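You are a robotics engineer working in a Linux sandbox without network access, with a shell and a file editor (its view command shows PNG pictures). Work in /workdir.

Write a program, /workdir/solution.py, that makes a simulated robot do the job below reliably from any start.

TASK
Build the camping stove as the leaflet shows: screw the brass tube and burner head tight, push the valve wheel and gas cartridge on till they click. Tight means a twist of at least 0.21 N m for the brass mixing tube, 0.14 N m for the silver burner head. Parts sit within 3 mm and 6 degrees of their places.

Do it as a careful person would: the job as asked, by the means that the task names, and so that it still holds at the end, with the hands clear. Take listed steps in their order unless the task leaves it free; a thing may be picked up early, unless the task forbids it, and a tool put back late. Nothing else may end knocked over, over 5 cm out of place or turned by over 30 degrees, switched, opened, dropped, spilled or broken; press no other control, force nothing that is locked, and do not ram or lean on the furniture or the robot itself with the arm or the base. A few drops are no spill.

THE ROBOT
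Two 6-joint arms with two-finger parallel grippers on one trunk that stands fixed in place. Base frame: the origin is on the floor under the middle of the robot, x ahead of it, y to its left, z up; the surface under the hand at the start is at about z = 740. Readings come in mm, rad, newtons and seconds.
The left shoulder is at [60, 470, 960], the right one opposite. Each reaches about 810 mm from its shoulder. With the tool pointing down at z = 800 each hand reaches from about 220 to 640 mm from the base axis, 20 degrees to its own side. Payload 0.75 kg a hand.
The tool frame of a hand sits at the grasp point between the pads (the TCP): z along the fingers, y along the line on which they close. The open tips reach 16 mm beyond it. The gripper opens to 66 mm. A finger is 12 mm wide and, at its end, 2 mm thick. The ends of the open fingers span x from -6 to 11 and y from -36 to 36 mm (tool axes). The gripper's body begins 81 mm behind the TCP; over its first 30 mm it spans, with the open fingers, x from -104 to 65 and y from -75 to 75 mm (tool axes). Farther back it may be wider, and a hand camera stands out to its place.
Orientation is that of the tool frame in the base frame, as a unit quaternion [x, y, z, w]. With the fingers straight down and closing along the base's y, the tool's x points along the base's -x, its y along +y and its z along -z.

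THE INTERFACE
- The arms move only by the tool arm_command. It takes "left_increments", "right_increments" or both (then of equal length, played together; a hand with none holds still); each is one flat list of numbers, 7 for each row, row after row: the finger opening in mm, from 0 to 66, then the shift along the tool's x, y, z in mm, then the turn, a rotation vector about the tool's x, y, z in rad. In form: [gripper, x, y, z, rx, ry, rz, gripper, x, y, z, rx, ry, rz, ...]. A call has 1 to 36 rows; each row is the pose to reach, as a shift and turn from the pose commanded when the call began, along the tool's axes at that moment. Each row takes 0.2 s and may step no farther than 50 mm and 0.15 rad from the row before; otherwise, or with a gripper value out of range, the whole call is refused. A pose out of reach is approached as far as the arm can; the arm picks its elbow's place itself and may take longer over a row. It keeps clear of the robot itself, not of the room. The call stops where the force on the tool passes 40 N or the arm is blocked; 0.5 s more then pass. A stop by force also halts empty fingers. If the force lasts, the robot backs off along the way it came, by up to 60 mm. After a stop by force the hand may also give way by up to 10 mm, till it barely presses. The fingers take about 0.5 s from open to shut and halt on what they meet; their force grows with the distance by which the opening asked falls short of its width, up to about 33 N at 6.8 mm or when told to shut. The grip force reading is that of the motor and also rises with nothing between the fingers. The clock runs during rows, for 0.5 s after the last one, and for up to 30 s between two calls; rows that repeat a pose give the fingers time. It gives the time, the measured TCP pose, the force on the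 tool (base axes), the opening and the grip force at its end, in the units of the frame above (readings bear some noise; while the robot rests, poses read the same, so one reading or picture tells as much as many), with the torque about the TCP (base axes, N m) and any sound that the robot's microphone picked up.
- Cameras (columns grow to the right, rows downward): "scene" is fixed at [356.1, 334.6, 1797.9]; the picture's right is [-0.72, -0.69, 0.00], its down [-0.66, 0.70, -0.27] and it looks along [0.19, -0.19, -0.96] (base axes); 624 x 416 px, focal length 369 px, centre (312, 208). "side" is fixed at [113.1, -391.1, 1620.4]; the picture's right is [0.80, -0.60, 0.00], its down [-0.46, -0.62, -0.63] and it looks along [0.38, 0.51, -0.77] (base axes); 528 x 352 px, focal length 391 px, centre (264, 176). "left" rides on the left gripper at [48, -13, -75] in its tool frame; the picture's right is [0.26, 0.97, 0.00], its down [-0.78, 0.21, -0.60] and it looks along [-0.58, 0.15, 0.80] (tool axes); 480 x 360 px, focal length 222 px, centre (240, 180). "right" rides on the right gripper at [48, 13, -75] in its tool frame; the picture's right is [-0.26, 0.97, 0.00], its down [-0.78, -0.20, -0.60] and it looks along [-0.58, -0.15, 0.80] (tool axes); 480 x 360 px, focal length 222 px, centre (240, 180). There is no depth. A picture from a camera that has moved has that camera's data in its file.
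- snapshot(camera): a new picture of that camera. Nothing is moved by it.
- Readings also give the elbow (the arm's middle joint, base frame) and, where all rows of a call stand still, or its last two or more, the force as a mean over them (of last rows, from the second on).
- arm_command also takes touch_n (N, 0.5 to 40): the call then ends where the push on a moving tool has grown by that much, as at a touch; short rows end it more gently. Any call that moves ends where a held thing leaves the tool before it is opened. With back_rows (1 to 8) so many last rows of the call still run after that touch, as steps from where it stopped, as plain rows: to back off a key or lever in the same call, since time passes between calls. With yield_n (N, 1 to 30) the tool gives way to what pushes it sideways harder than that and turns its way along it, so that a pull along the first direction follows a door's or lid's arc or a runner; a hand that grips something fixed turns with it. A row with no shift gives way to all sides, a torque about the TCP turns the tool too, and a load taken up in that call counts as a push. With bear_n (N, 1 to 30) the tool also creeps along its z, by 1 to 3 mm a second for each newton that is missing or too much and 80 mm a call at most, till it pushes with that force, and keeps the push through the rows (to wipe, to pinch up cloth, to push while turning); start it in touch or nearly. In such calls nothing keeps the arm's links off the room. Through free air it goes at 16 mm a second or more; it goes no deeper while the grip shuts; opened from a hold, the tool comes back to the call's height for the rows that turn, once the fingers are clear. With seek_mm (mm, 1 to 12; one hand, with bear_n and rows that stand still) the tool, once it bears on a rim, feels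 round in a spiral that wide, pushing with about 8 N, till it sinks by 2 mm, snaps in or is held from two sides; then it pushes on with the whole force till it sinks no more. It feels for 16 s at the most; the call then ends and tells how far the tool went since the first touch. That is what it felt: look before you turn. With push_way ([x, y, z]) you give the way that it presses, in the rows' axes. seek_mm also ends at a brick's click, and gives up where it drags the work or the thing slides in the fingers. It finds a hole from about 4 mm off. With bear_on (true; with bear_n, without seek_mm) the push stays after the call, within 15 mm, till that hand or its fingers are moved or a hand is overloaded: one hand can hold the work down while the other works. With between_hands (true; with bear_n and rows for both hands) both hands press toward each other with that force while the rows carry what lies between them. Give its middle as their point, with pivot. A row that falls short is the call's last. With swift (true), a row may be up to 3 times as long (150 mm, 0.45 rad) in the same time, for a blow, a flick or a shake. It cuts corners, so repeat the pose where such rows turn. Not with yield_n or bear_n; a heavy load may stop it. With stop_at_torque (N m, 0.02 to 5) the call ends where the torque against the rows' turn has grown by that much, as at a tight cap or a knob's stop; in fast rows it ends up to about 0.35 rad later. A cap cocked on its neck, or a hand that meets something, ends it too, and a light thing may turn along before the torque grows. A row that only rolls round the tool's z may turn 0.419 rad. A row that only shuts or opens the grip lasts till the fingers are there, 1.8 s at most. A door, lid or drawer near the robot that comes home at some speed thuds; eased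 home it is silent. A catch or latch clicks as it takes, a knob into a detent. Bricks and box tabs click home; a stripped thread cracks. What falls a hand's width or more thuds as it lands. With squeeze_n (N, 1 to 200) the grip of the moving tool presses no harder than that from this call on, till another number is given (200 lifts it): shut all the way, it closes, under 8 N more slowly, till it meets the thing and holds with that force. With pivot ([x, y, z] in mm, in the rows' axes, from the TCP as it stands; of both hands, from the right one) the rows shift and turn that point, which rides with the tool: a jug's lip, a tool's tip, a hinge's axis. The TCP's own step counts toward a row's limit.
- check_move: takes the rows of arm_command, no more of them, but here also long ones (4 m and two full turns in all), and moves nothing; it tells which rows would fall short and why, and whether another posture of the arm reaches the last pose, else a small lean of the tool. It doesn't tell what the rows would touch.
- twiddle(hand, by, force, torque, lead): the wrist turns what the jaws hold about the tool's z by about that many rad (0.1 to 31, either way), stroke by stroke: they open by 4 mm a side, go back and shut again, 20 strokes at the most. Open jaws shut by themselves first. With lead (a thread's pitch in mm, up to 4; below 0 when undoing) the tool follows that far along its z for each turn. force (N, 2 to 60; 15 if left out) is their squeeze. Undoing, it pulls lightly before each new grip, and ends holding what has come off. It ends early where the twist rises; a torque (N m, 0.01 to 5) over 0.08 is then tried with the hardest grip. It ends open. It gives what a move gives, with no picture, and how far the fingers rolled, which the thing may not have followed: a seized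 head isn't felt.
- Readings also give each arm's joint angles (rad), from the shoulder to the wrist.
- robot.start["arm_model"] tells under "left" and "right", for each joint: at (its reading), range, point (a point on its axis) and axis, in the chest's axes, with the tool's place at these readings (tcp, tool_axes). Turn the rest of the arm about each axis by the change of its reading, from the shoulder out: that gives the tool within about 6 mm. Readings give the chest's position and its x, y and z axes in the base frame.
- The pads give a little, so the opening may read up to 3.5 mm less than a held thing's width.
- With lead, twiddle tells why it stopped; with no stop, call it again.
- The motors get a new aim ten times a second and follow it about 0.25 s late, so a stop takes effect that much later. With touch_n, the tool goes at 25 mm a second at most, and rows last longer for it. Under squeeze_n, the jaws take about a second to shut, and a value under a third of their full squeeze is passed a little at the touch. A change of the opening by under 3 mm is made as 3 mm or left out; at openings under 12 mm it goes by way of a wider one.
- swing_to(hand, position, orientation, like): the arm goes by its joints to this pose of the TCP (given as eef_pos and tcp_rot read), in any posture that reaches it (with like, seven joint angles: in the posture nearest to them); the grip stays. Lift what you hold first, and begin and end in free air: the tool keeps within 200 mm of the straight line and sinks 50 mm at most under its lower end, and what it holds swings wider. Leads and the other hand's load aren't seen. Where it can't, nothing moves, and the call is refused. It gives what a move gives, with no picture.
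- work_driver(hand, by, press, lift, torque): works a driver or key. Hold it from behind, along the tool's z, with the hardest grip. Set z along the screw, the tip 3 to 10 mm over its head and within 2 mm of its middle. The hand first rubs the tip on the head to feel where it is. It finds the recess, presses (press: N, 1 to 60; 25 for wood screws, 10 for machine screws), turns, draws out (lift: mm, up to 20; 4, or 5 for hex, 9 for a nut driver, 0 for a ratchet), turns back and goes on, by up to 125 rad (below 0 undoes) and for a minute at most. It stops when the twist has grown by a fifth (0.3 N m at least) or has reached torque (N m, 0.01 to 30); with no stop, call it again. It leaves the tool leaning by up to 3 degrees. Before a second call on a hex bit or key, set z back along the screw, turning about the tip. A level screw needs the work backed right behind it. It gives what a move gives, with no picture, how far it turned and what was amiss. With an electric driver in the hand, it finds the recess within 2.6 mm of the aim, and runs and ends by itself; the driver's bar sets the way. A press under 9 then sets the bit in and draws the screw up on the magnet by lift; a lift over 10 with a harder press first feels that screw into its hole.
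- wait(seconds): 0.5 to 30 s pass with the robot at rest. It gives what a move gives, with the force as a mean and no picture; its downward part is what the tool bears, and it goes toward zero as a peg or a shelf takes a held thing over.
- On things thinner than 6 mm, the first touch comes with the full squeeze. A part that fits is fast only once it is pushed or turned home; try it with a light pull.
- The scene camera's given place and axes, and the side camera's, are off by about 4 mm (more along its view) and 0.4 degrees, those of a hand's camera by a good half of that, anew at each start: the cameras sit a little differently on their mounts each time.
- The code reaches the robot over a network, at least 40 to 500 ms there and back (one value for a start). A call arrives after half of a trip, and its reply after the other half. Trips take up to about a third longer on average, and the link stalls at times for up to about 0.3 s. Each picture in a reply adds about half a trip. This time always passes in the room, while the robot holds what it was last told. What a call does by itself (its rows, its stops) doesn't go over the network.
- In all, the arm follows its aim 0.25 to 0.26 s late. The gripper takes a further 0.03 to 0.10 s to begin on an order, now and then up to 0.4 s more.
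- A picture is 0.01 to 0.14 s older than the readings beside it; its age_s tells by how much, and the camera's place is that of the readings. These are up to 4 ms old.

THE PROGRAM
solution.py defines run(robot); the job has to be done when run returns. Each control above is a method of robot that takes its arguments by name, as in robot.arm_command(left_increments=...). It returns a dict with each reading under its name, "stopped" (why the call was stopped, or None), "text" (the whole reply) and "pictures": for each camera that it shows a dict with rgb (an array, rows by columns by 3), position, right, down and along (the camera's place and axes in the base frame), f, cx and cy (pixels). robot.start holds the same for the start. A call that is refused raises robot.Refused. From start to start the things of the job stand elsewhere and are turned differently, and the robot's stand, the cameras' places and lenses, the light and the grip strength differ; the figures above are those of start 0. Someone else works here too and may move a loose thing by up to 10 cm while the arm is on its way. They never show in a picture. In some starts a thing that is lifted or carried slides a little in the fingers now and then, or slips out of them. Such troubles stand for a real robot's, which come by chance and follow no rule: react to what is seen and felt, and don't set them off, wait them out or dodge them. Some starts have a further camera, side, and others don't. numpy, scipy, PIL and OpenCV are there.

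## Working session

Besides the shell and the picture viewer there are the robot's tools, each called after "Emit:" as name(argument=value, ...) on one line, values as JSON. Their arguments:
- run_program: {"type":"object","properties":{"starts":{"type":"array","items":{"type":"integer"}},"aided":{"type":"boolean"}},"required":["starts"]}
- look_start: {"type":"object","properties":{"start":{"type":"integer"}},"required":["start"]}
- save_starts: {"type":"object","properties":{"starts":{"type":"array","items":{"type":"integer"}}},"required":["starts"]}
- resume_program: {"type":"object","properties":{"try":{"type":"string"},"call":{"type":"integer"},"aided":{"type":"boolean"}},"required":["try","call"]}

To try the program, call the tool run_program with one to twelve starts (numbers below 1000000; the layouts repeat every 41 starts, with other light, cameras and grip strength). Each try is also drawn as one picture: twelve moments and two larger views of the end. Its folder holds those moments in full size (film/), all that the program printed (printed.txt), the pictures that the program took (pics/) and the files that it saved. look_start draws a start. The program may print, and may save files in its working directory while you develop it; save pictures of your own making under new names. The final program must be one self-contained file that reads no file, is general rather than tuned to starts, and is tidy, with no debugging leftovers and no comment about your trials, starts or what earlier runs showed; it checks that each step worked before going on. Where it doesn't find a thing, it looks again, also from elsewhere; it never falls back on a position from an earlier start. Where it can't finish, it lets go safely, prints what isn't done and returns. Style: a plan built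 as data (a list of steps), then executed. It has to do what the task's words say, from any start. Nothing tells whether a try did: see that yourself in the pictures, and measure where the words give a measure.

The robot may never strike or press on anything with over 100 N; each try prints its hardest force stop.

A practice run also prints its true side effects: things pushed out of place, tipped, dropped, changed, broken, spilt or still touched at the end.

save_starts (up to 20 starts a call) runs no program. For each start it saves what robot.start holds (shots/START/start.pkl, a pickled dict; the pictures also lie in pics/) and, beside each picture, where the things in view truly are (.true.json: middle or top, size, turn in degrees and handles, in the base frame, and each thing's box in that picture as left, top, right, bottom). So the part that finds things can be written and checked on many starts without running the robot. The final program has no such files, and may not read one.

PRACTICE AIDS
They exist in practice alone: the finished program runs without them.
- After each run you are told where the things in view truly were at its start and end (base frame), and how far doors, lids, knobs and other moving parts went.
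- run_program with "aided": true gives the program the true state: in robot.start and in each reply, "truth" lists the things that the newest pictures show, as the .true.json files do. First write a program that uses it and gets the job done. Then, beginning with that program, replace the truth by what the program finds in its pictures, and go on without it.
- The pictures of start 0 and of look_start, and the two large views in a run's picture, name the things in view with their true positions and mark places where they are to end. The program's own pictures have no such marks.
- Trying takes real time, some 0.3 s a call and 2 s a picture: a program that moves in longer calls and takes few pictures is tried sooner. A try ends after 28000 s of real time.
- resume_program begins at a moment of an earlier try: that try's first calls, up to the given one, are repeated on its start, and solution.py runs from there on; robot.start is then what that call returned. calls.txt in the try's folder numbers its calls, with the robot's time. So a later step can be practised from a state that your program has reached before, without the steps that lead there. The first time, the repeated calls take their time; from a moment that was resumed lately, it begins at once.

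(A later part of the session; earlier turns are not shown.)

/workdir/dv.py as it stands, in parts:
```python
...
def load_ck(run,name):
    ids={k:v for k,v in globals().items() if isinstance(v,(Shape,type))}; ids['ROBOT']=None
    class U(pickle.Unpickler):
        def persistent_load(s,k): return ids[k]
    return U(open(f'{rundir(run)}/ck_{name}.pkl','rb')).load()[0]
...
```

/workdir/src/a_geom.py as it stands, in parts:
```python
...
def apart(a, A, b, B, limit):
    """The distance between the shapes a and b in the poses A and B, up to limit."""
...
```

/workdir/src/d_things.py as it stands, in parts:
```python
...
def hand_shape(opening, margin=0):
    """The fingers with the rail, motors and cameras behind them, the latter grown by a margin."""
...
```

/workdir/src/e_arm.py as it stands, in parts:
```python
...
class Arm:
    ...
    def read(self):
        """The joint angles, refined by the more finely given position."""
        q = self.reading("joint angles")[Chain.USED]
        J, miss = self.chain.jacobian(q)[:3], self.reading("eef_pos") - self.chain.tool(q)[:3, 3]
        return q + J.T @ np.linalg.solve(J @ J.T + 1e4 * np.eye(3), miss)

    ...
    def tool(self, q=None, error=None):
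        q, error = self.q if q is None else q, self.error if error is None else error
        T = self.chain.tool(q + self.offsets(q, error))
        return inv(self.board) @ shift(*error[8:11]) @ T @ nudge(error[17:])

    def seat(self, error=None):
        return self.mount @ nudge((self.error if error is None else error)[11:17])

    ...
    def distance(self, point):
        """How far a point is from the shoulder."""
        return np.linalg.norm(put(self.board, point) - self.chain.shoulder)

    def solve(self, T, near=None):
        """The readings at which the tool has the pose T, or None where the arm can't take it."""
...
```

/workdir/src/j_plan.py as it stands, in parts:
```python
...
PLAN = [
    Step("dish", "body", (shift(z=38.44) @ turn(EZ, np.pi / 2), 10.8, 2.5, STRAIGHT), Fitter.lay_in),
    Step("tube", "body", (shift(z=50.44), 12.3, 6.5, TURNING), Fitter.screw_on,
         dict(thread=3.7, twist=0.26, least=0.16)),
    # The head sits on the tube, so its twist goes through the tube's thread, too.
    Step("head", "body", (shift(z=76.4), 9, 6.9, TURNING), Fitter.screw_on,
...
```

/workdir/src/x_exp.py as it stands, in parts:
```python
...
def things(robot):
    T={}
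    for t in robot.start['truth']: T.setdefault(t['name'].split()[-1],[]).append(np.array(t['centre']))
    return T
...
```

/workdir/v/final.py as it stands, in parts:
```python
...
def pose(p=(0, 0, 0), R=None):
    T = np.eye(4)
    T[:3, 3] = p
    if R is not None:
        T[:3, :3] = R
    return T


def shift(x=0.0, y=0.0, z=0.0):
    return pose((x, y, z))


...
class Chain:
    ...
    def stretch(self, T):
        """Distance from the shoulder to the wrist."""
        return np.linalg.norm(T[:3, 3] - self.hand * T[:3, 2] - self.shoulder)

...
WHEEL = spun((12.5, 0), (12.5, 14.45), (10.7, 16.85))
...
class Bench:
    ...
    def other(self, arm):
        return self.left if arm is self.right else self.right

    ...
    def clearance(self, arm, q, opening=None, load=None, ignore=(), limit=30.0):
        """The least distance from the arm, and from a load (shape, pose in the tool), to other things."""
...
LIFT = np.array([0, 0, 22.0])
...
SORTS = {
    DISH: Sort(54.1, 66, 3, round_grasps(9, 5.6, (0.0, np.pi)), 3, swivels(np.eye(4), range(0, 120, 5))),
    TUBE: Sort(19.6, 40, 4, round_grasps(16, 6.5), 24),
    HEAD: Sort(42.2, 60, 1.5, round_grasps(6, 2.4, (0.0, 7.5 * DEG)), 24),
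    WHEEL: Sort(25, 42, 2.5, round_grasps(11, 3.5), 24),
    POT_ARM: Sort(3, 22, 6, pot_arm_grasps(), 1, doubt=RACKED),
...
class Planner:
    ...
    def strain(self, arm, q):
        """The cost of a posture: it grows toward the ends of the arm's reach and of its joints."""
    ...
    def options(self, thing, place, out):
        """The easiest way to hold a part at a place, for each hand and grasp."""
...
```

```bash
cd /workdir && cat src/f_bench.py src/c_kin.py; cat runs/055_start771/notes.txt | cut -c1-220 | grep -v '^ ' | head -70
```

```text
# ---------------------------------------------------------------- the bench
def spread(x, y, z, rx, ry, rz):
    """Covariance of a pose from its standard deviations (mm and degrees)."""
    return np.diag([x, y, z, rx * DEG, ry * DEG, rz * DEG]) ** 2


def carried(cov, T):
    """A pose covariance in the axes of a frame that has the pose T in the former one."""
    R, (x, y, z) = T[:3, :3], T[:3, 3]
    A = block_diag(R.T, R.T)
    A[:3, 3:] = -R.T @ np.array([[0, -z, y], [z, 0, -x], [-y, x, 0]])
    return A @ cov @ A.T


FIRM = spread(0.1, 0.1, 0.1, 0.1, 0.1, 0.1)


class Thing:
    """A thing with its pose on what bears it: the board, another thing, or a hand."""

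    def __init__(self, name, shape, T, landmark=False, lost=False):
        self.name, self.shape, self.landmark = name, shape, landmark
        self.bearer, self.rest, self.cov, self.lost = None, T, FIRM, lost
        self.misses = []  # spots beside its seat's axis at which it has stood on the rim

    @property
    def holder(self):
        return self.bearer if isinstance(self.bearer, Arm) else None

    @property
    def T(self):
        if self.bearer is None:
            return self.rest
        return (self.holder.tool() if self.holder else self.bearer.T) @ self.rest

    @property
    def spot(self):
        """The point of the board under the thing's middle."""
        return put(self.T, self.shape.ball[0]) * [1, 1, 0]

    @property
    def height(self):
        """How far the thing's lowest point is above the board."""
        return put(self.T, self.shape.skin)[:, 2].min()

    def within(self, other):
        """Whether this is the other thing or is borne by it."""
        return self is other or isinstance(self.bearer, Thing) and self.bearer.within(other)

    def lay(self, bearer, cov, T=None):
        T = self.T if T is None else T
        self.bearer, self.rest, self.cov, self.lost = bearer, np.eye(4), cov, False
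        self.rest = inv(self.T) @ T

    def lose(self):
        """Notes that the thing has to be looked for; till then it counts as lying under its last place."""
        self.lay(None, spread(5, 5, 1, 1, 1, 5), shift(z=-self.height) @ self.T)
        self.lost = True

    def relabel(self, S):
        """Counts the thing as turned by S, which leaves it looking the same."""
        self.rest, self.cov = self.rest @ S, carried(self.cov, S)


class Bench:
    """What is known of the things, and the means to look at them and to keep clear of them."""

    def __init__(self, robot):
        self.robot, self.sounds = robot, []
        self.arms = self.left, self.right = [Arm(robot, side, self.sounds) for side in ("left", "right")]
        self.things = {}
        self.add("table", TABLE, np.eye(4))
        self.add("leaflet", LEAFLET, np.eye(4))
        self.add("board", BOARD, np.eye(4), landmark=True)
        self.add("body", BODY, np.eye(4), landmark=True)
        self.add("cartridge", CARTRIDGE, shift(115, -141.9, 32.5) @ turn(EX, np.pi / 2))
        for name, shape in (("dish", DISH), ("tube", TUBE), ("head", HEAD), ("wheel", WHEEL)):
            self.add(name, shape, shift(z=-500), lost=True)
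        for k, T in enumerate(PETAL_RACKS):
            self.add(f"petal {k + 1}", PETAL, T @ turn(EX, 2.16 * DEG), landmark=True)
        for k, T in enumerate(ARM_RACKS):
            self.add(f"pot arm {k + 1}", POT_ARM, T @ turn(EX, 2.4 * DEG), landmark=True)

    def add(self, name, *args, **options):
        self.things[name] = Thing(name, *args, **options)

    def other(self, arm):
        return self.left if arm is self.right else self.right

    def shift_board(self, T):
        """Notes where the board lies in the base frame."""
        for arm in self.arms:
            arm.board = pose(T[:3, 3], rot(EZ * rotvec(T)[2]))

    @contextmanager
    def supposing(self, places):
        """Lets the planning go on as if some loose things had other poses."""
        before = {thing: thing.rest for thing in places}
        try:
            for thing, T in places.items():
                thing.rest = T
            yield
        finally:
            for thing, T in before.items():
                thing.rest = T

    def snapped(self):
        """Whether a catch has been heard to take, and not to come undone since."""
        return self.sounds[-1:] == ["snap"]

    # Looking.
    def picture(self, camera):
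        return Picture(self.robot.snapshot(camera=camera)["pictures"][camera])

    def screens(self, arm, without):
        back = inv(arm.camera())
        screens = [(shape(round(a.gap)), back @ a.tool(), 1.5)
                   for shape, a in ((finger_shape, arm), (hand_shape, self.other(arm)))]
        for thing in self.things.values():
            if thing not in without and thing.shape not in (TABLE, LEAFLET):
                doubt = np.sqrt(np.trace(thing.cov[:3, :3]))
                screens.append((thing.shape, back @ thing.T, -0.15 if doubt < 1 else min(doubt, 4)))
        return screens

    def look(self, arm):
        """Takes a picture with the hand's camera and learns from the landmarks where the hand is."""
        picture = self.picture(arm.side)
        arm.q = arm.chain.solve(picture.given @ inv(arm.mount), arm.q)
        landmarks = [thing for thing in self.things.values() if thing.landmark]
        shape = Shape(2.5)
        for thing in landmarks:
            shape.add(thing.shape, thing.T)
        J = arm.expect()
        blur = carried(spread(0.1, 0.1, 0.2, 0.04, 0.04, 0.04), inv(arm.camera()))
        fit = Fit(picture, shape, inv(arm.camera()), J @ arm.cov @ J.T + blur, self.screens(arm, landmarks))
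        fit.search(1200).refine()
        picture.located = fit.support > 0.5 and fit.count > 40 and fit.surprise < 6
        if picture.located:
            arm.learn(fit, J)
        TRACE("look", arm, fit)
        return picture

    def fit(self, arm, picture, thing, T=None, cov=None):
        """Fits a thing, with all that it bears, to the hand's picture, near where it is expected."""
        T, cov = thing.T if T is None else T, thing.cov if cov is None else cov
        parts = [part for part in self.things.values() if part.within(thing)]
        shape = Shape(thing.shape.step)
        for part in parts:
            shape.add(part.shape, inv(thing.T) @ part.T)
        wide, narrow = (Fit(picture, shape, inv(arm.camera()) @ T, cov, self.screens(arm, parts)) for _ in range(2))
        # Print and clutter may lead the coarse search astray.
        return max(wide.search().refine(), narrow.search(blurs=[1.5]).refine(), key=lambda fit: fit.merit)

    def measure(self, arm, picture, thing, *doubts, least=0.55):
        """Corrects a thing's pose from the hand's picture; tells whether it was there.

        Each further doubt is granted only if it leads to a clearly better fit.
        """
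        best = None
        for doubt in doubts:
            if best is None or best.support < 0.68:
                fit = self.fit(arm, picture, thing, cov=thing.cov + doubt)
                TRACE(thing.name, arm, fit)
                if fit.count >= 15 and fit.support > (best.support + 0.07 if best else least):
                    best = fit
        if best:
            thing.rest, thing.cov = thing.rest @ nudge(best.x), best.cov
        return bool(best)

    # Keeping clear.
    def clearance(self, arm, q, opening=None, load=None, ignore=(), limit=30.0):
        """The least distance from the arm, and from a load (shape, pose in the tool), to other things."""
        T = arm.tool(q)
        bodies = [(hand_shape(round(arm.opening if opening is None else opening)), T)]
        if load:
            bodies.append((load[0], T @ load[1]))
        others = [(thing.shape, thing.T) for thing in self.things.values()
                  if thing not in ignore and thing.bearer is not arm]
        other = self.other(arm)
        if other not in ignore:
            others.append((hand_shape(round(other.gap), 25), other.tool()))
        frames = [inv(arm.board) @ F for F in arm.chain.frames(q)]
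        links = np.linspace(frames[2][:3, 3], frames[4][:3, 3], 16)
        for shape, S in others:
            for body, B in bodies:
                limit = apart(body, B, shape, S, limit)
            limit = min(limit, shape.distance(put(inv(S), links), limit + 32) - 32)
        return limit

    def clear(self, arm, a, b, margin):
        """Whether the straight way between two postures keeps the margin, or gains it from its ends."""
        load = arm.held and (arm.held.shape, arm.held.rest)
        length = np.abs(b - a) @ [650, 650, 500, 250, 250, 110]
        ends = [min(margin, self.clearance(arm, q, load=load, limit=margin + 60)) for q in (a, b)]
        done = 0.0
        while done < length:
            wanted = min(margin, *(end - 2 + 0.06 * max(0, far - 60) for end, far in zip(ends, (done, length - done))))
            room = self.clearance(arm, a + (b - a) * done / length, load=load, limit=margin + 60)
            if room < wanted:
                return False
            done += max(12, 1.5 * (room - wanted))
        return True

    def detours(self, arm, q):
        """Postures by way of which a hand may leave or reach the posture q; the nearest first."""
        T = arm.tool(q)
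        ways = [-T[:3, 2], EZ] + ([(T @ arm.held.rest)[:3, 2]] if arm.held else [])
        near = [arm.solve(pose(way * far) @ T, q) for far in (30, 55, 100) for way in ways]
        near += [q + [0, -k * share, k * (share - 1), 0, k, 0] for k in (0.12, 0.3, 0.5) for share in (1, 1.6)]
        return sorted((p for p in near if p is not None), key=lambda p: np.abs(p - q).sum())

    def route(self, arm, goal, margin=20):
        """A way through free air to a posture: straight, or with a detour at either end."""
        rng, ends = np.random.default_rng(2), []
        for q in (arm.q, goal):
            near = self.detours(arm, q)
            near += [near[rng.integers(len(near))] + rng.normal(0, [0.1, 0.15, 0.2, 0.2, 0.3, 0.2]) for _ in range(25)]
            ends.append([tuple(q)] + [tuple(p) for p in near if arm.chain.easy(p)])

        @lru_cache(None)
        def clear(a, b):
            return a == b or self.clear(arm, np.array(a), np.array(b), margin)

        for i, j in sorted(np.ndindex(*map(len, ends)), key=sum)[:300]:
            up, down = ends[0][i], ends[1][j]
            if clear(ends[0][0], up) and clear(down, ends[1][0]) and clear(up, down):
                NOTE("route", i, j) if i + j > 8 else None
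                return np.array(list(dict.fromkeys([ends[0][0], up, down, ends[1][0]])))
        raise Trouble(f"there is no free way for the {arm.side} hand")

    def travel(self, arm, goal):
        stops = self.route(arm, goal)
        arm.follow([q for a, b in zip(stops, stops[1:]) for q in np.linspace(a, b, 9)[1:]])

    def park(self, arm):
        """Takes a hand up and out to its own side, where it hides nothing from the fixed cameras."""
        if np.abs(arm.parking - arm.q).max() > 0.1:
            self.travel(arm, arm.parking)

    def viewpoint(self, arm, point, heading, tilt, distance, row=100):
        """The posture in which the camera sees a point from that far, or None."""
        q = arm.solve(arm.viewing(point, heading, tilt, distance, row))
        load = arm.held and (arm.held.shape, arm.held.rest)
        return q if q is not None and self.clearance(arm, q, load=load) > 15 else None

    def visit(self, arm, point, heading, tilt, distance):
        """Goes to see a point about from there (heading is off the shoulder's bearing); tells whether it can."""
        views = (self.viewpoint(arm, point, arm.bearing(point) + heading * share, tilt + more, distance + farther)
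                 for farther in (0, 60) for share in (1, 0.7, 0.4) for more in np.arange(0, 1.1, 0.2))
        q = next((q for q in views if q is not None), None)
        if q is not None:
            self.travel(arm, q)
        return q is not None


# ---------------------------------------------------------------- kinematics
class Chain:
    """One arm: waist, shoulder, elbow, forearm roll, wrist bend, wrist roll."""

    USED = [0, 1, 3, 4, 5, 6]
    CRANK = 0.196  # the upper arm leans forward by this at a reading of zero

    def __init__(self, start, side):
        model = start["arm_model"][side]
        points = np.array(model["point"])
        self.shoulder = np.array(start["chest position"]).round() + points[1]
        self.upper = np.linalg.norm(points[3] - points[1])
        self.fore = np.linalg.norm(points[5] - points[3])
        self.hand = np.linalg.norm(model["tcp"] - points[5])
        mirror = np.sign(model["axis"][0][2])
        self.signs = np.array([mirror, 1, 1, mirror, 1, mirror])
        self.low, self.high = np.array(model["range"])[self.USED].T

    def frames(self, q):
        """The frames of the six joints (each turned by its joint) and of the tool."""
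        a = q * self.signs
        steps = [(self.shoulder, EZ), ((0, 0, 0), EY),
                 (self.upper * np.array([np.sin(self.CRANK), 0, np.cos(self.CRANK)]), EY),
                 ((0, 0, self.fore), EZ), ((0, 0, 0), EY), ((0, 0, 0), EZ)]
        T, out = np.eye(4), []
        for (offset, axis), angle in zip(steps, a):
            T = T @ pose(offset, rot(axis * angle))
            out.append(T)
        return out + [T @ shift(z=self.hand)]

    def tool(self, q):
        return self.frames(q)[-1]

    def jacobian(self, q):
        """Shift of the TCP and turn of the tool (base axes) for each joint."""
        frames = self.frames(q)
        axes = np.array([F[:3, k] * s for F, k, s in zip(frames, (2, 1, 1, 2, 1, 2), self.signs)])
        levers = frames[-1][:3, 3] - np.array([F[:3, 3] for F in frames[:6]])
        return np.vstack([np.cross(axes, levers).T, axes.T])

    def torques(self, q):
        """The torques of the arm's own weight on shoulder and elbow (N m)."""
        frames = self.frames(q)
        reach = np.array([(put(frames[k], (0, 0, z)) - self.shoulder) @ frames[0][:3, 0]
                          for k, z in ((1, 150), (2, 100), (5, 70), (2, 0))])
        return 0.0095 * np.array([reach[:3].sum(), reach[1:3].sum() - 2 * reach[3]])

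    def stretch(self, T):
        """Distance from the shoulder to the wrist."""
        return np.linalg.norm(T[:3, 3] - self.hand * T[:3, 2] - self.shoulder)

    def elbow_room(self, q):
        """How far the wrist keeps from the robot's trunk (mm)."""
        x, y, z = self.frames(q)[4][:3, 3] - self.shoulder
        return min(np.hypot(x, y) - 200, max(x - 120, z - 80))

    def easy(self, q):
        """Whether a posture keeps well off the joints' ends, the trunk and the arm's singular postures."""
        inside = (q > self.low + 0.06).all() and (q < self.high - 0.06).all()
        return inside and q[4] > 0.12 and q[2] > 0.4 and self.elbow_room(q) > 0

    def solve(self, T, near=None):
        """Joint angles for a tool pose, elbow up; a pose too far away gives a straight arm."""
        w = T[:3, 3] - self.hand * T[:3, 2] - self.shoulder
        d = np.linalg.norm(w)
        bend = np.arccos(np.clip((d * d - self.upper ** 2 - self.fore ** 2) / (2 * self.upper * self.fore), -1, 1))
        lean = np.arccos(w[2] / d) - np.arctan2(self.fore * np.sin(bend), self.upper + self.fore * np.cos(bend))
        waist = np.arctan2(w[1], w[0])
        M = (rot(EZ * waist) @ rot(EY * (lean + bend))).T @ T[:3, :3]
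        wrist = [np.arctan2(M[1, 2], M[0, 2]), np.arccos(np.clip(M[2, 2], -1, 1)), np.arctan2(M[2, 1], -M[2, 0])]
        q = np.r_[waist, lean - self.CRANK, bend + self.CRANK, wrist] * self.signs
        if near is not None:
            if abs(wrap(q[3] - near[3])) > np.pi / 2:
                q[3:] = q[3] + np.pi, -q[4], q[5] + np.pi
            q = near + wrap(q - near)
        return q
[20] spots dish [  18.   -418.      1.67] [  16.   -422.      1.65]
[20] spots tube [-103.   -311.      1.72] [-101.   -303.      1.61] [ -3.   377.     0.54] [119.   377.     0.53]
[20] spots head [-148.   -58.     1.1] [-150.    -56.      1.06] [-224.    110.      0.25]
[20] spots wheel [130.   -98.     2.11] [128.   -98.     2.07] [  56.   -462.      0.57] [  -2.   -476.      0.43]
[215] spots dish [  18.   -418.      1.66] [  14.   -422.      1.64]
[215] spots tube [-105.   -311.      1.71] [-101.  -303.     1.6] [119.   377.     0.54] [125.   373.     0.54]
[215] spots head [-148.    -58.      1.09] [-150.    -56.      1.04] [ -16.   -438.      0.25]
[215] spots wheel [130.   -96.     2.11] [128.   -98.     2.01] [  58.   -462.      0.58] [  -2.   -476.      0.42]
[240] spots dish [  16.   -418.      1.67] [  16.   -420.      1.65]
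[240] spots tube [-105.   -311.      1.72] [-101.   -303.      1.61] [-41.   371.     0.58] [-27.   375.     0.57]
[240] spots head [-148.   -58.     1.1] [-150.    -56.      1.06] [-224.    104.      0.25]
[240] spots wheel [130.   -96.     2.09] [130.   -98.     2.05] [ -42.   -422.      0.61] [  54.   -466.      0.55]
[295] spots dish [  18.   -418.      1.66] [  16.   -420.      1.64]
[295] spots tube [-105.   -311.      1.72] [-101.  -303.     1.6] [119.   377.     0.54] [125.   373.     0.53]
[295] spots head [-148.    -58.      1.12] [-150.    -56.      1.07]
[295] spots wheel [130.   -96.     2.13] [130.   -98.     2.08] [ -40.   -430.      0.62] [  58.  -462.     0.6]
CHECKPOINT dish call 78
[318] STEP dish
[345] spots dish [  18.   -418.      1.66] [  16.   -422.      1.64]
[345] spots tube [-105.   -311.      1.73] [-101.   -303.      1.61] [119.   377.     0.53] [127.   373.     0.52]
[345] spots head [-148.    -58.      1.09] [-150.    -56.      1.05]
[345] spots wheel [130.   -96.     2.08] [130.   -98.     1.99] [ -40.  -426.     0.6] [  56.   -464.      0.59]
[359] relay 0.84 direct 4.7
[382] pick right dish gap 52.9 off [-0.01 -0.37  0.59  0.07  0.05  0.02]
[384] lifted 22.43 52.9
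[395] set down dish [ 1.25  1.01  0.86  0.   -0.   -0.01]
[400] direct 0.78 stretch 522.55 tilt 10.0 lean 0.0
[436] pick left dish gap 52.9 off [-1.72 -0.96  0.61  0.33 -0.4   0.03]
[438] lifted 17.23 52.9
[438] direct 0.04 stretch 522.34 tilt 10.4 lean 0.0
[448]   toward [0. 0.] 20.8 -> [ 0.25 -0.79 21.09 -0.34  0.24  0.51] [ 2.5 -1.8  3.8]
[449]   toward [0. 0.] 15.8 -> [ 1.15  1.07 14.68  0.18 -0.23  0.12] [-12.6   9.7  -0.5]
[456]   try 0 [0. 0.] [0. 0.] [-1.58 -1.26 14.59]
[458]   toward [0. 0.] 4.8 -> [-0.44 -0.36  4.49  0.15 -0.09 -0.06] [ 1.6 -1.   3.7]
[459]   toward [0. 0.] 1.8 -> [ 0.21 -0.22  0.27 -0.   -0.06 -0.09] [10.4 -7.8  3.1]
[461]   push 5 0.0 -> [ 0.1  -0.45  0.14 -0.11  0.13  0.03] [ 9.9 -7.4 11.2] [ 0.33  0.39 -0.13]
[467] seated dish [ 0.05  0.01  0.04 -0.03 -0.22  0.03] [0.1  0.14] 0.72
[467] judged dish [ 0.05  0.01  0.04 -0.03 -0.22  0.03] 1
CHECKPOINT tube call 130
[467] STEP tube
[478] spots tube [-105.   -311.      1.75] [-101.   -303.      1.67] [119.   377.     0.53] [125.   373.     0.53]
[478] spots head [-148.    -58.      1.14] [-150.    -56.      1.08] [-224.    106.      0.25]
[478] spots wheel [130.   -96.     2.11] [130.   -98.     2.02] [-220.     -4.      0.38] [-218.     24.      0.33]
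[491] relay 0.43 direct 3.93
[511] pick right tube gap 18.7 off [-0.53 -0.01  0.41 -0.15 -0.13 -0.09]
[513] lifted 22.34 18.7
[524] set down tube [ 0.19  0.08 -0.54 -0.   -0.   -0.  ]
[529] direct 0.34 stretch 512.88 tilt 10.0 lean 0.0
[568] pick left tube gap 18.7 off [-1.56 -0.28 -0.89 -0.37 -0.42 -0.16]
[570] lifted 17.62 18.7
[570] direct 0.0 stretch 512.83 tilt 10.43 lean 0.0
[578]   toward [0. 0.] 22.3 -> [ 0.99 -2.05 24.29 -0.25 -0.46 -0.11] [ 2.8 -2.4  4.4]
[580]   toward [0. 0.] 17.3 -> [ 1.53 -0.92 19.25 -0.35 -0.31 -0.17] [ 1.9 -2.6  4. ]
[584]   try 0 [0. 0.] [0. 0.] [ 0.38 -0.   15.23]
[586]   toward [0. 0.] 6.3 -> [-0.03 -0.04  6.01 -0.33  0.27  0.07] [ 0.9 -1.4  4.3]
[588]   push 5 0.0 -> [-0.46  0.27  3.82  0.14  0.02 -0.18] [ 2.6 -2.8  4.7] [ 0.19 -0.05 -0.01]
[593] stroke left 2.88 tilt 0.0 [0.74 0.8  1.08 0.02 1.26 1.3 ]
[608]    turn 1.0 h 3.96 twist -0.03 lag -5.25 [-0.06  0.19  0.93] [-1.8  1.3  4.5]
[613]    turn 2.0 h 3.96 twist -0.02 lag -4.23 [-0.13 -0.1   1.12] [ 8.  -7.1 -4.3]
[617]    turn 2.88 h 3.96 twist 0.12 lag -7.17 [-0.41  0.49  1.54] [ 15.5 -14.6  -1.4]
[639]    turn 1.0 h 3.7 twist -0.03 lag -6.66 [-0.98 -0.11 -0.27] [-10.4   8.6   2. ]
[644]    turn 2.0 h 3.7 twist 0.01 lag -8.93 [-1.06  0.3  -0.04] [ 15.4 -13.9   0. ]
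[648]    turn 2.88 h 3.7 twist 0.06 lag -10.94 [-0.8  0.7  0.1] [10.  -9.4 -1.3]
[672]    turn 1.0 h 3.12 twist -0.05 lag -2.99 [-0.46  0.18 -0.29] [-3.5  2.7  7. ]
[676]    turn 2.0 h 3.12 twist 0.01 lag -10.13 [-0.67 -0.16 -0.02] [ 7.9 -7.  -2.1]
[681]    turn 2.88 h 3.12 twist -0.04 lag -6.09 [-0.45  0.22  0.33] [10.1 -8.1 -1. ]
[700]    turn 0.35 h 2.81 twist -0.02 lag -5.52 [-0.65  0.3   0.93] [-2.8  3.6  4.4]
[702]    turn 0.7 h 2.81 twist 0.01 lag -8.12 [-0.52  0.19  0.91] [-2.   1.6  3.4]
[705]    turn 1.05 h 2.81 twist -0.02 lag -4.33 [-0.56  0.1   1.22] [-6.5  6.1  4.5]
[708]    turn 1.4 h 2.81 twist -0.01 lag -1.39 [-0.62  0.2   1.34] [-6.8  6.2  6.2]
```

```bash
cd /workdir && export OMP_NUM_THREADS=1 && cat > t60.py <<'E'
exec(open('dv.py').read())
W=load_ck('055_start771','wheel+')
b=W.bench; th=W.things['wheel']; pl=W.planner
print(th.T, th.lost, b.left.board)
step=PLAN[3]; seat=W.seat(step)
takes=pl.takes(th); sets=pl.options(th,seat.T,seat.out)
print('takes',{(a.side,k):round(w.cost,1) for (a,k),w in takes.items()})
print('sets',{(a.side,k):round(w.cost,1) for (a,k),w in sets.items()})
sort=SORTS[WHEEL]
for arm in b.arms:
    print(arm.side, arm.distance(th.spot))
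    for k,(g,c) in enumerate(sort.grasps):
        best=None
        for S in sort.turns:
            T=th.T@S@g
            q=arm.solve(T)
            st=arm.chain.stretch(arm.board@T) if False else None
            if q is None: continue
            cl=b.clearance(arm,q,sort.opening,ignore=(th,b.other(arm)))
            q2=arm.solve(T@shift(z=-45),q); q3=arm.solve(pose(LIFT)@T,q)
            r=(cl,pl.strain(arm,q),q2 is not None,q3 is not None,arm.chain.stretch(arm.chain.tool(q)))
            if best is None or r[0]>best[0]: best=r
        print('  ',k,round(np.degrees(np.arctan2(g[0,2],-g[2,2]))),best)
E
python t60.py; sed -n 1,120p src/e_arm.py
```

```text
[[  1.    -0.     0.   130.07]
 [  0.     1.     0.   -97.76]
 [ -0.    -0.     1.    -0.14]
 [  0.     0.     0.     1.  ]] False [[  1.    -0.     0.   453.33]
 [  0.     1.     0.    98.82]
 [  0.     0.     1.   753.48]
 [  0.     0.     0.     1.  ]]
takes {}
sets {('left', 1): np.float64(1.2), ('left', 2): np.float64(1.0), ('left', 3): np.float64(0.5), ('left', 4): np.float64(0.7), ('left', 5): np.float64(0.8), ('left', 6): np.float64(1.0), ('left', 7): np.float64(1.7), ('left', 8): np.float64(1.7), ('left', 9): np.float64(3.2), ('left', 10): np.float64(3.2), ('right', 1): np.float64(2.7), ('right', 2): np.float64(2.5), ('right', 3): np.float64(0.6), ('right', 4): np.float64(0.9), ('right', 5): np.float64(0.9), ('right', 6): np.float64(1.1), ('right', 7): np.float64(1.6), ('right', 8): np.float64(1.7), ('right', 9): np.float64(2.7), ('right', 10): np.float64(2.7)}
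left 732.4325679168222
   0 0 None
   1 10 None
   2 -10 None
   3 20 None
   4 -20 None
   5 30 None
   6 -30 None
   7 40 (np.float64(-4.025361643812701), np.float64(2.144820477163292), True, True, np.float64(580.5464335262604))
   8 -40 (np.float64(-16.80660216808458), np.float64(2.055674011929317), True, True, np.float64(576.5439446101523))
   9 50 (np.float64(-7.896404021619958), np.float64(1.7943485909186634), True, True, np.float64(558.0007483918966))
   10 -50 (np.float64(-21.549583658210437), np.float64(1.8832363720318295), True, True, np.float64(554.9872406328537))
right 734.1844186428737
   0 0 None
   1 10 None
   2 -10 None
   3 20 None
   4 -20 None
   5 30 None
   6 -30 None
   7 40 (np.float64(-8.315405123733221), np.float64(2.1715771441335505), True, True, np.float64(580.87813535386))
   8 -40 (np.float64(-10.044410630720026), np.float64(2.340344680833649), True, True, np.float64(576.5862913911164))
   9 50 (np.float64(-10.350976282456045), np.float64(2.0814174009761093), True, True, np.float64(560.8079600757093))
   10 -50 (np.float64(-11.730162176157723), np.float64(2.245174950192115), True, True, np.float64(557.636244461))


# ---------------------------------------------------------------- one arm
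DOWN = pose(R=np.diag([-1.0, 1.0, -1.0]))


class Trouble(Exception):
    """Something went wrong that calls for another attempt."""


class Stopped(Trouble):
    """A move was cut short."""


class Arm:
    """An arm that learns how its readings err and how far its joints lag behind their commands.

    error holds the joints' offsets (6), their give under the arm's weight (2), the shift of the
    board (3), the camera's seat (6), and what is left in the present posture (6).
    """

    LASTING = np.r_[[0.015, 0.02, 0.02, 0.03, 0.035, 0.03], 0.002, 0.004, 8, 8, 6, 1.3, 1.0, 2.5, [0.003] * 3]
    PASSING = np.r_[[0.35] * 3, [0.002] * 3]
    BANDS = np.array([2.7, 14, 5.5, 2.5, 4.5, 3.5]) * 1e-3  # friction holds a joint within these
    SCATTER = np.array([1.1, 1.8, 2.3, 2.2, 3.2, 2.0]) * 1e-3  # and this is how evenly it lands
    STIFFNESS = np.array([70, 265, 227, 60, 105, 10.4])  # N m for each rad by which a joint is held back
    SAG = 0.0024  # rad for each N m of the arm's own weight
    STRENGTH = 12.8  # the most that the shoulder lifts briskly (N m)

    def __init__(self, robot, side, sounds):
        self.robot, self.side, self.sounds, self.reply = robot, side, sounds, robot.start
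        self.chain = Chain(robot.start, side)
        self.aim = self.q = self.read()
        self.mount = inv(self.chain.tool(self.q)) @ Picture(robot.start["pictures"][side]).given
        self.parking = self.chain.solve(shift(290, 490 * np.sign(self.chain.shoulder[1]), 1040) @ DOWN)
        self.board = np.eye(4)
        self.opening, self.squeeze = 66.0, 200
        self.held, self.least_gap, self.haste = None, 0.0, 1.0
        self.error = np.zeros(23)
        self.cov = np.diag(np.r_[self.LASTING, self.PASSING] ** 2)
        self.lag = np.c_[np.zeros(6), self.BANDS]
        self.lag_cov = np.array([np.diag([0.007, 0.25 * band]) ** 2 for band in self.BANDS])
        self.way = np.zeros(6)

    def reading(self, name):
        return np.array(self.reply[f"{self.side}_{name}"])

    @property
    def gap(self):
        return float(self.reading("finger_gap"))

    def read(self):
        """The joint angles, refined by the more finely given position."""
        q = self.reading("joint angles")[Chain.USED]
        J, miss = self.chain.jacobian(q)[:3], self.reading("eef_pos") - self.chain.tool(q)[:3, 3]
        return q + J.T @ np.linalg.solve(J @ J.T + 1e4 * np.eye(3), miss)

    # Where the hand truly is, in the board's frame.
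    def offsets(self, q, error):
        return error[:6] + np.r_[0, error[6:8] * self.chain.torques(q), 0, 0, 0]

    def tool(self, q=None, error=None):
        q, error = self.q if q is None else q, self.error if error is None else error
        T = self.chain.tool(q + self.offsets(q, error))
        return inv(self.board) @ shift(*error[8:11]) @ T @ nudge(error[17:])

    def seat(self, error=None):
        return self.mount @ nudge((self.error if error is None else error)[11:17])

    def camera(self, error=None):
        return self.tool(error=error) @ self.seat(error)

    def viewing(self, point, heading, tilt, distance, row):
        """The tool's pose in which the camera sees a point from that far, in that row of its picture."""
        R = rot(EZ * heading) @ rot(EY * -tilt) @ DOWN[:3, :3]
        return pose(point - R @ put(self.seat(), unit([0, (row - 180) / 222, 1]) * distance), R)

    def bearing(self, point):
        """The direction in which a point lies from the shoulder."""
        x, y, _ = point - put(inv(self.board), self.chain.shoulder)
        return np.arctan2(y, x)

    def distance(self, point):
        """How far a point is from the shoulder."""
        return np.linalg.norm(put(self.board, point) - self.chain.shoulder)

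    def solve(self, T, near=None):
        """The readings at which the tool has the pose T, or None where the arm can't take it."""
        goal = shift(*-self.error[8:11]) @ self.board @ T @ inv(nudge(self.error[17:]))
        if self.chain.stretch(goal) > 603:
            return None
        q = self.chain.solve(goal, near)
        q = q - self.offsets(q, self.error)
        inside = (q > self.chain.low + 0.04).all() and (q < self.chain.high - 0.04).all()
        return q if inside and abs(q[4]) > 0.12 else None

    def expect(self):
        """How the board, as the camera sees it, shifts with the errors."""
        here = self.camera()
        steps = 1e-5 * np.eye(23)
        return np.array([gap(inv(here), inv(self.camera(self.error + d))) for d in steps]).T / 1e-5

    def learn(self, fit, J):
        gain = self.cov @ J.T @ fit.stiffness
        self.error = self.error + gain @ fit.x
        self.cov = self.cov - gain @ (fit.prior - fit.cov) @ gain.T

    def unsettle(self, distance):
        """Allows for the board having slid and turned by about so many mm."""
        self.cov[[0, 8, 9], [0, 8, 9]] += (distance * np.array([0.002, 1.2, 1.2])) ** 2

    # Moving.
    def give(self, q, force, point):
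        """By how much the joints give way when a point of the tool exerts a force."""
        J, lever = self.chain.jacobian(q), self.chain.tool(q)[:3, :3] @ point
        return (J[:3].T @ force + J[3:].T @ np.cross(lever, force)) / 1000 / self.STIFFNESS

    def holding(self, q):
        """The command that would hold the arm and its load in a posture, if it had no friction."""
        aim = q + self.lag[:, 0] - self.SAG * np.r_[0, self.chain.torques(q), 0, 0, 0]
```

```bash
cd /workdir && export OMP_NUM_THREADS=1 && cat > t60.py <<'E'
exec(open('dv.py').read())
W=load_ck('055_start771','dish')
b=W.bench; th=W.things['wheel']; pl=W.planner
print(th.T[:3,3], 'can',W.things['cartridge'].T[:3,3])
takes=pl.takes(th)
print('takes',{(a.side,k):round(w.cost,1) for (a,k),w in takes.items()})
sort=SORTS[WHEEL]
for arm in b.arms:
    for k,(g,c) in enumerate(sort.grasps):
        for j,S in enumerate(sort.turns):
            T=th.T@S@g
            q=arm.solve(T)
            if q is None: continue
            res=[]
            for far in (0,15,30,45):
                q2=arm.solve(T@shift(z=-far),q)
                if q2 is None: res.append(None); continue
                T2=arm.tool(q2)
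                d={n:apart(hand_shape(42),T2,t.shape,t.T,30) for n,t in W.things.items() if t is not th}
                n=min(d,key=d.get); res.append((n,round(d[n],1)))
            print(arm.side,k,j*15,round(arm.chain.stretch(arm.chain.tool(q))),np.round(T[:3,2],2),res)
E
python t60.py; cat src/d_things.py; grep -n "def apart" -A22 src/a_geom.py
```

```text
[128.47 -97.79  -0.1 ] can [ 115.  -141.9   32.5]
takes {('left', 7): np.float64(26.8), ('left', 9): np.float64(4.8)}
left 7 300 579 [ 0.32 -0.56 -0.77] [('body', np.float64(0.8)), ('body', np.float64(5.6)), ('body', np.float64(13.4)), ('body', np.float64(20.5))]
left 7 315 571 [ 0.45 -0.45 -0.77] [('body', np.float64(-5.9)), ('body', np.float64(4.2)), ('body', np.float64(12.3)), ('body', np.float64(17.8))]
left 7 330 574 [ 0.56 -0.32 -0.77] [('body', np.float64(-5.9)), ('body', np.float64(3.0)), ('body', np.float64(5.1)), ('body', np.float64(13.3))]
left 8 120 575 [ 0.32 -0.56 -0.77] [('body', np.float64(-16.8)), ('body', np.float64(-5.4)), ('body', np.float64(5.2)), ('body', np.float64(13.3))]
left 8 150 570 [ 0.56 -0.32 -0.77] [('body', np.float64(-16.8)), ('body', np.float64(-11.1)), ('body', np.float64(-7.5)), ('body', np.float64(5.1))]
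left 8 165 585 [ 0.62 -0.17 -0.77] [('body', np.float64(-17.5)), ('body', np.float64(-5.3)), ('body', np.float64(5.1)), ('body', np.float64(14.1))]
left 9 285 579 [ 0.2  -0.74 -0.64] [('board', np.float64(2.7)), ('body', np.float64(9.9)), ('body', np.float64(11.8)), ('body', np.float64(16.1))]
left 9 300 556 [ 0.38 -0.66 -0.64] [('body', np.float64(-8.1)), ('body', np.float64(-7.8)), ('body', np.float64(-4.0)), ('body', np.float64(4.7))]
left 9 315 546 [ 0.54 -0.54 -0.64] [('body', np.float64(-14.6)), ('body', np.float64(-13.6)), None, None]
left 9 330 550 [ 0.66 -0.38 -0.64] [('body', np.float64(-13.3)), ('body', np.float64(-13.6)), ('body', np.float64(-4.0)), ('body', np.float64(-0.5))]
left 9 345 568 [ 0.74 -0.2  -0.64] [('body', np.float64(-13.0)), ('body', np.float64(-16.3)), ('body', np.float64(-15.8)), ('body', np.float64(-8.3))]
left 10 105 576 [ 0.2  -0.74 -0.64] [('board', np.float64(-4.9)), ('board', np.float64(-4.9)), ('board', np.float64(1.5)), ('petal 1', np.float64(6.5))]
left 10 120 553 [ 0.38 -0.66 -0.64] [('body', np.float64(-21.4)), ('body', np.float64(-19.9)), ('body', np.float64(-17.2)), ('body', np.float64(-7.6))]
left 10 135 543 [ 0.54 -0.54 -0.64] [('body', np.float64(-19.1)), None, None, None]
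left 10 150 547 [ 0.66 -0.38 -0.64] [('body', np.float64(-19.1)), ('body', np.float64(-19.8)), ('body', np.float64(-18.5)), ('body', np.float64(-14.4))]
left 10 165 565 [ 0.74 -0.2  -0.64] [('body', np.float64(-22.4)), ('body', np.float64(-19.7)), ('body', np.float64(-17.8)), ('body', np.float64(-11.0))]
right 7 30 583 [ 0.56  0.32 -0.77] [('cartridge', np.float64(-9.9)), ('cartridge', np.float64(-7.5)), ('cartridge', np.float64(-5.5)), ('cartridge', np.float64(-0.9))]
right 7 45 580 [ 0.45  0.45 -0.77] [('cartridge', np.float64(-8.1)), ('cartridge', np.float64(-9.3)), ('cartridge', np.float64(-6.0)), ('cartridge', np.float64(-3.4))]
right 8 210 579 [ 0.56  0.32 -0.77] [('cartridge', np.float64(-10.3)), ('cartridge', np.float64(-10.2)), ('cartridge', np.float64(-5.4)), ('cartridge', np.float64(-1.6))]
right 8 225 576 [ 0.45  0.45 -0.77] [('cartridge', np.float64(-10.2)), ('cartridge', np.float64(-10.0)), ('cartridge', np.float64(-10.0)), ('cartridge', np.float64(-7.4))]
right 8 240 584 [ 0.32  0.56 -0.77] [('cartridge', np.float64(-10.5)), ('cartridge', np.float64(-10.1)), ('cartridge', np.float64(-9.8)), ('cartridge', np.float64(-6.6))]
right 9 15 577 [ 0.74  0.2  -0.64] [('body', np.float64(-10.8)), ('body', np.float64(-12.4)), ('body', np.float64(-13.2)), ('body', np.float64(-6.6))]
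right 9 30 560 [ 0.66  0.38 -0.64] [('cartridge', np.float64(-9.6)), ('cartridge', np.float64(-10.4)), ('cartridge', np.float64(-6.7)), ('cartridge', np.float64(-3.5))]
right 9 45 556 [ 0.54  0.54 -0.64] [('cartridge', np.float64(-11.7)), ('cartridge', np.float64(-14.9)), ('cartridge', np.float64(-13.9)), ('cartridge', np.float64(-7.9))]
right 9 60 566 [ 0.38  0.66 -0.64] [('cartridge', np.float64(-19.3)), ('cartridge', np.float64(-17.4)), ('cartridge', np.float64(-15.1)), ('cartridge', np.float64(-8.3))]
right 10 195 575 [ 0.74  0.2  -0.64] [('body', np.float64(-11.9)), ('body', np.float64(-11.9)), ('body', np.float64(0.5)), ('cartridge', np.float64(5.8))]
right 10 210 557 [ 0.66  0.38 -0.64] [('cartridge', np.float64(-10.4)), ('cartridge', np.float64(-10.4)), ('cartridge', np.float64(-8.6)), ('cartridge', np.float64(-3.5))]
right 10 225 553 [ 0.54  0.54 -0.64] [('cartridge', np.float64(-22.3)), ('cartridge', np.float64(-14.7)), ('cartridge', np.float64(-14.9)), ('cartridge', np.float64(-11.6))]
right 10 240 563 [ 0.38  0.66 -0.64] [('cartridge', np.float64(-18.7)), ('cartridge', np.float64(-18.2)), ('cartridge', np.float64(-15.4)), ('cartridge', np.float64(-12.8))]


# ---------------------------------------------------------------- the things (mm)
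# The board's frame has its origin on the board under the stove's boss; the racks lie toward +y.
def spun(*profile, rims=None, step=1.5):
    """A round shape from (radius, height) pairs; rims tells which of them show as edges."""
    shape = Shape(step)
    rims = rims or [1] * len(profile)
    for (r0, z0), (r1, z1) in zip(profile, profile[1:]):
        if z1 > z0:
            shape.cone(r0, z0, r1, z1, (False, False))
    for (r, z), shown in zip(profile, rims):
        if shown:
            shape.circle(r, z)
    return shape


def plate(outline, half, pieces):
    """A flat part in the x-z plane, made of convex pieces of its outline."""
    shape = Shape(2.0)
    front, back = (np.insert(np.array(outline, float), 1, y, axis=1) for y in (half, -half))
    for piece in pieces:
        shape.block(front[piece], back[piece])
    for a, b in zip(front, back):
        shape.line(a, b)
    return shape.loop(front).loop(back)


def socket(T, half, mouth, floor):
    """A socket of the dish, whose mouth has the pose T."""
    top = put(T, oblong(*half, 0))
    foot = top - np.outer((top[:, 2] - floor) / T[2, 2], T[:3, 2])
    return Shape(2.0).prism(top, foot).loop(put(T, oblong(*mouth, 0)))


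PETAL_RACKS = [shift(50, 125 + 40 * k) for k in range(6)]
ARM_RACKS = [shift(-95, 190 + 50 * k) for k in range(3)]
PETAL_MOUTHS = [turn(EZ, (30 + 60 * k) * DEG) @ shift(53.45, 0, 13.9) @ turn(EY, 17 * DEG) @ turn(EZ, np.pi / 2)
                for k in range(6)]
ARM_MOUTHS = [turn(EZ, 120 * k * DEG) @ shift(39.6, 0, 14.55) for k in range(3)]


def racks_shape():
    """What is fixed on the board: the stove's nest, the cartridge's rails and the racks."""
    shape = Shape(2.5)
    shape.loop(oblong(66.7, 66.7, 12.45)).loop(oblong(66.7, 66.7, 0)).loop(oblong(56.5, 56.5, 12.45))
    wall = Shape().block(*[oblong(66.7, 5.1, z) + [0, 61.6, 0] for z in (0, 12.45)])
    for k in range(4):
        shape.add(wall, turn(EZ, k * np.pi / 2))
    for x in (93, 137):
        shape.block(*[oblong(3, 55.5, z) + [x, -245, 0] for z in (0, 6)])
    for racks, x, y, z in ((PETAL_RACKS, 14.56, 6.44, 10.36), (ARM_RACKS, 13.66, 7.0, 11.3)):
        for T in racks:
            shape.add(Shape().box((-x, x), (-y, y), (0, z)), T)
    return shape


def body_shape():
    shape = Shape(2.5).rounded_box((-54, 54), (-54, 54), (0, 38.44), 3.85)
    shape.prism(ring(19.26, 3, 49.2, np.pi / 2), ring(19.26, 3, 38.44, np.pi / 2))
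    shape.add(spun((3.67, 49.2), (3.67, 62.7)))
    shape.rounded_box((-13.7, 13.7), (-70, -51), (17.5, 37.1), 1.2)
    shape.rounded_box((-16.8, 16.8), (-107.7, -67.4), (15.6, 52.4), 1.2)
    shape.add(spun((2.9, 52.4), (2.9, 62.5)), shift(y=-94.1))
    return shape.add(spun((22.2, 107.7), (22.2, 120.9), step=2.5), shift(z=33.3) @ turn(EX, np.pi / 2))


def dish_shape():
    """+x points to a corner of the three-cornered hole."""
    shape = spun((64, 0), (64, 3.53), (27.07, 3.53), (27.07, 12), step=2.0).loop(ring(22.7, 3, 12))
    for T in ARM_MOUTHS:
        shape.add(socket(T, (11.9, 4.88), (9.9, 2.87), 3.53))
    for T in PETAL_MOUTHS:
        shape.add(socket(T, (12.45, 4.38), (10.54, 2.33), 3.53))
    return shape


def petal_shape():
    half = [(9, 0), (9, 11.94), (19.93, 11.94), (29.52, 39.8), (21.93, 53.58), (14.65, 58.08)]
    return plate(half + [(-x, z) for x, z in half[::-1]], 1.0, [[0, 1, 10, 11], list(range(2, 10))])


def pot_arm_shape():
    """+x points to the long end."""
    outline = [(-7.93, 0), (7.93, 0), (7.93, 54.6), (33.9, 60.5), (33.9, 68.4), (-12.9, 68.4),
               (-12.9, 54.6), (-7.93, 54.6)]
    return plate(outline, 1.5, [[0, 1, 2, 7], [2, 3, 4, 5, 6]])


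RACKS, BODY, DISH, PETAL, POT_ARM = racks_shape(), body_shape(), dish_shape(), petal_shape(), pot_arm_shape()
BOARD = Shape(2.5).add(Shape(6).box((-165, 165), (-500, 380), (-15, 0), False)).add(RACKS)
TUBE = spun((16, 0), (16, 2.66), (9.8, 2.66), (9.8, 26), (5.4, 26), (5.4, 35))
HEAD = spun((21.1, 0.3), (21.1, 10.8), (12, 13.3), rims=[1, 1, 0])
WHEEL = spun((12.5, 0), (12.5, 14.45), (10.7, 16.85))
CARTRIDGE = spun((16.6, 0), (16.6, 8.6), (26, 13.6), (32, 20.6), (32.5, 29.6), (32.5, 184.6),
                 rims=[1, 1, 0, 0, 1, 1], step=3.0)
CARTRIDGE.circle(32.5, 39.2).circle(32.5, 150.2).circle(32.5, 165.6).circle(32.5, 180.3)  # the label's bands
TABLE = Shape().block(*[oblong(500, 900, z) for z in (-15, -60)])
LEAFLET = Shape().block(oblong(100, 330, -15) + [275, 0, 0], oblong(50, 330, 280) + [345, 0, 0])
WEIGHTS = {DISH: 1.0, CARTRIDGE: 3.2}  # N; the other parts are light


@lru_cache(None)
def finger_shape(opening):
    """Both fingers, in the tool's frame."""
    shape = Shape()
    tip = [(x, y, 17) for x in (-2.5, 9) for y in (0, 2)]
    root = [(-26, 5, -48), (18, 4, -35), (-22, 25, -38), (16, 25, -36), (-26, 25, -75), (20, 25, -75), (-26, 6, -75)]
    knuckle = [(x, y, z) for x, z in ((16, -33), (27, -44), (27, -60), (16, -75)) for y in (4, 25)]
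    for side in (1, -1):
        for corners in (tip + root, knuckle):
            shape.block((np.array(corners) + [0, opening / 2, 0]) * [1, side, 1])
    return shape


@lru_cache(None)
def hand_shape(opening, margin=0):
    """The fingers with the rail, motors and cameras behind them, the latter grown by a margin."""
    shape = Shape().add(finger_shape(opening))
    for xs, y, zs in (((-26, 18), 76, (-72, -100)), ((-42, 24), 26, (-100, -215)),
                      ((-107, -40), 25, (-95, -140)), ((18, 65), 27, (-69, -96))):
        xs, zs = np.add(xs, (-margin, margin)), np.add(zs, (margin, -margin))
        shape.block([(x, side * (y + margin), z) for x in xs for side in (1, -1) for z in zs])
    return shape
217:def apart(a, A, b, B, limit):
218-    """The distance between the shapes a and b in the poses A and B, up to limit."""
219-    if np.linalg.norm(put(A, a.ball[0]) - put(B, b.ball[0])) > a.ball[1] + b.ball[1] + limit:
220-        return limit
221-    for one, other, T in ((a, b, inv(B) @ A), (b, a, inv(A) @ B)):
222-        points = put(T, one.skin)
223-        points = points[((points - other.ball[0]) ** 2).sum(1) < (other.ball[1] + max(limit, 0)) ** 2]
224-        if len(points):
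225-            limit = other.distance(points, limit)
226-    return limit
```

```bash
cd /workdir && ls runs/055_start771/ runs/055_start771/film; cat mock.py | head -80; cat sweep.sh
```

```text
runs/055_start771/:
calls.txt
ck_dish.pkl
ck_head+.pkl
ck_head.pkl
ck_tube.pkl
ck_wheel++++++.pkl
ck_wheel+++++.pkl
ck_wheel++++.pkl
ck_wheel+++.pkl
ck_wheel++.pkl
ck_wheel+.pkl
ck_wheel.pkl
film
film.png
log.pkl
notes.txt
pics
printed.txt
sent.pkl
solution.py

runs/055_start771/film:
00_0s.png
01_51s.png
02_120s.png
03_213s.png
04_313s.png
05_479s.png
06_780s.png
07_967s.png
08_1143s.png
09_1414s.png
10_1594s.png
11_1750s.png
"""kinematic stand-in for smoke tests: python mock.py START"""
import json,sys,pickle,time
exec(open('solution.py').read())
class Mock:
    class Refused(Exception): pass
    def __init__(s,n):
        s.start=pickle.load(open(f'shots/{n}/start.pkl','rb')); T=json.load(open(f'shots/{n}/pics/000_scene.true.json'))['things']
        names={t['name'] for t in T}
        s.start['truth']=T+[t for t in json.load(open(f'shots/{n}/pics/000_side.true.json'))['things'] if t['name'] not in names]
        s.C={k:Chain(s.start,k) for k in('left','right')}; s.r=dict(s.start); s.r['text']=''; s.calls=s.pics=0
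        s.q={k:np.array(s.start[k+'_joint angles'])[Chain.USED] for k in s.C}; s.g={k:66 for k in s.C}
    def reply(s):
        s.r=dict(s.r); s.calls+=1
        for k,C in s.C.items():
            s.r[k+'_joint angles']=np.insert(s.q[k],2,0); s.r[k+'_eef_pos']=C.tool(s.q[k])[:3,3]
            g=s.g[k]; B=BENCH[0]; a=B.left if k=='left' else B.right
            for t in B.things.values():
                if t.shape in SORTS and (t is a.held or t.shape.distance(put(inv(t.T)@a.tool(s.q[k]),[[3,0,10],[3,0,0]]),5)<2.5): g=max(g,SORTS[t.shape].width-1.2)
            if g<2 and TAG[0]=="": g=26
            s.r[k+'_finger_gap']=g
        return s.r
    def arm_command(s,**kw):
        for k,C in s.C.items():
            if k+'_increments' in kw:
                rows=np.array(kw[k+'_increments']).reshape(-1,7); T0=P=C.tool(s.q[k]); assert len(rows)<=36
                for r in rows:
                    T=T0@nudge(r[1:]); d=gap(P,T); assert np.linalg.norm(d[:3])<50 and np.linalg.norm(d[3:])<.15,d
                    s.q[k]=C.solve(T,s.q[k]); P=T; s.g[k]=r[0]; s.r['time_s']+=.2
                    assert (s.q[k]>C.low).all() and (s.q[k]<C.high).all(),s.q[k]
        s.r['time_s']+=.5; return s.reply()
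    def snapshot(s,camera): s.pics+=1; return s.start
    def wait(s,**k): return s.reply()
    twiddle=swing_to=wait
def _look(s,arm):
    s.robot._r.pics+=1; p=type('P',(),{})(); p.located=True; return p
Bench.look=_look; Bench.measure=lambda s,*a,**k:True; Arm.BANDS=Arm.BANDS*1e-3
def checkpoint(*a): pass
Carrier.check_hold=lambda *a:None
Bench.fit=lambda *a,**k:type('F',(),dict(merit=0,support=0))()
def _sf(s,arm,p,thing,seat): return np.array([0,0,0,0,.08*(TAG[0]=='review' and not hasattr(thing,'redone') and thing.name[-1] in os.environ.get('REDO','')),0])
_h=Fitter.hold
def _hold(s,t):
    if not t.holder: t.redone=1
    _h(s,t)
Fitter.hold=_hold
import os
def PEEK(*a): pass
Arm.SAG=0; WEIGHTS.clear()
Fitter.seat_fit=_sf
def TRACE(*a): pass
def tr(F): return {t['name'].split()[-1]:t for t in F.robot.start['truth']}
def fb(F): c=tr(F)['board']['centre']; F.true=shift(c[0],c[1]+60,755); F.bench.shift_board(F.true); F.cameras['scene']=inv(F.true)
def sv(F):
    for a in F.bench.arms: F.bench.park(a)
    for n in('dish','tube','head','wheel'):
        t=tr(F)[n]; th=F.bench.things[n]
        if th.lost: th.lay(None,LYING,inv(F.true)@shift(*t['centre'][:2],755)@turn(EZ,(t['yaw']+180)*DEG))
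def loc(F,th): sv(F); assert F.close_look(th.T[:3,3]*[1,1,0],150+1.2*th.shape.ball[1])[0]
def ov(F,name,slid=0):
    a=F.bench.left; v=a.chain.tool(a.q)[:3,3]-put(F.true,(165,-500,0)); an=np.arctan2(v[1],v[0])-np.arctan2(790,-260)
    p=type('P',(),{})(); p.given=np.eye(4); return p,inv(F.true@shift(165,-500)@turn(EZ,an)@shift(-165,500))
Finder.find_board=fb; Finder.survey=sv; Finder.locate=loc; Finder.overview=ov
def sn(s):
    if np.random.rand()<.3: s.sounds.append('snap')
    return bool(s.sounds)
Bench.snapped=sn; Fitter.twist=lambda s,a:.4
if __name__=='__main__':
  for n in sys.argv[1:]:
    m=Mock(int(n)); t0=time.time(); run(m); print('start',n,'calls',m.calls,'pics',m.pics,'robot s',round(m.r['time_s']),'cpu',round(time.time()-t0))
#!/bin/bash
# mock over many layouts with the dev build in v/dev.py
export OMP_NUM_THREADS=1
one(){ d=/workdir/v/s$1; mkdir -p $d; cd $d; ln -sf ../../shots .; cp ../dev.py solution.py; python ../../mock.py $1 > out.txt 2>&1; echo "$1: $(grep -v "doesn't click" out.txt | sort | uniq -c | tr -s ' ' | tr '\n' '|' | cut -c1-330)"; }
export -f one
printf '%s\n' "$@" | xargs -P2 -I{} bash -c 'one {}'
```

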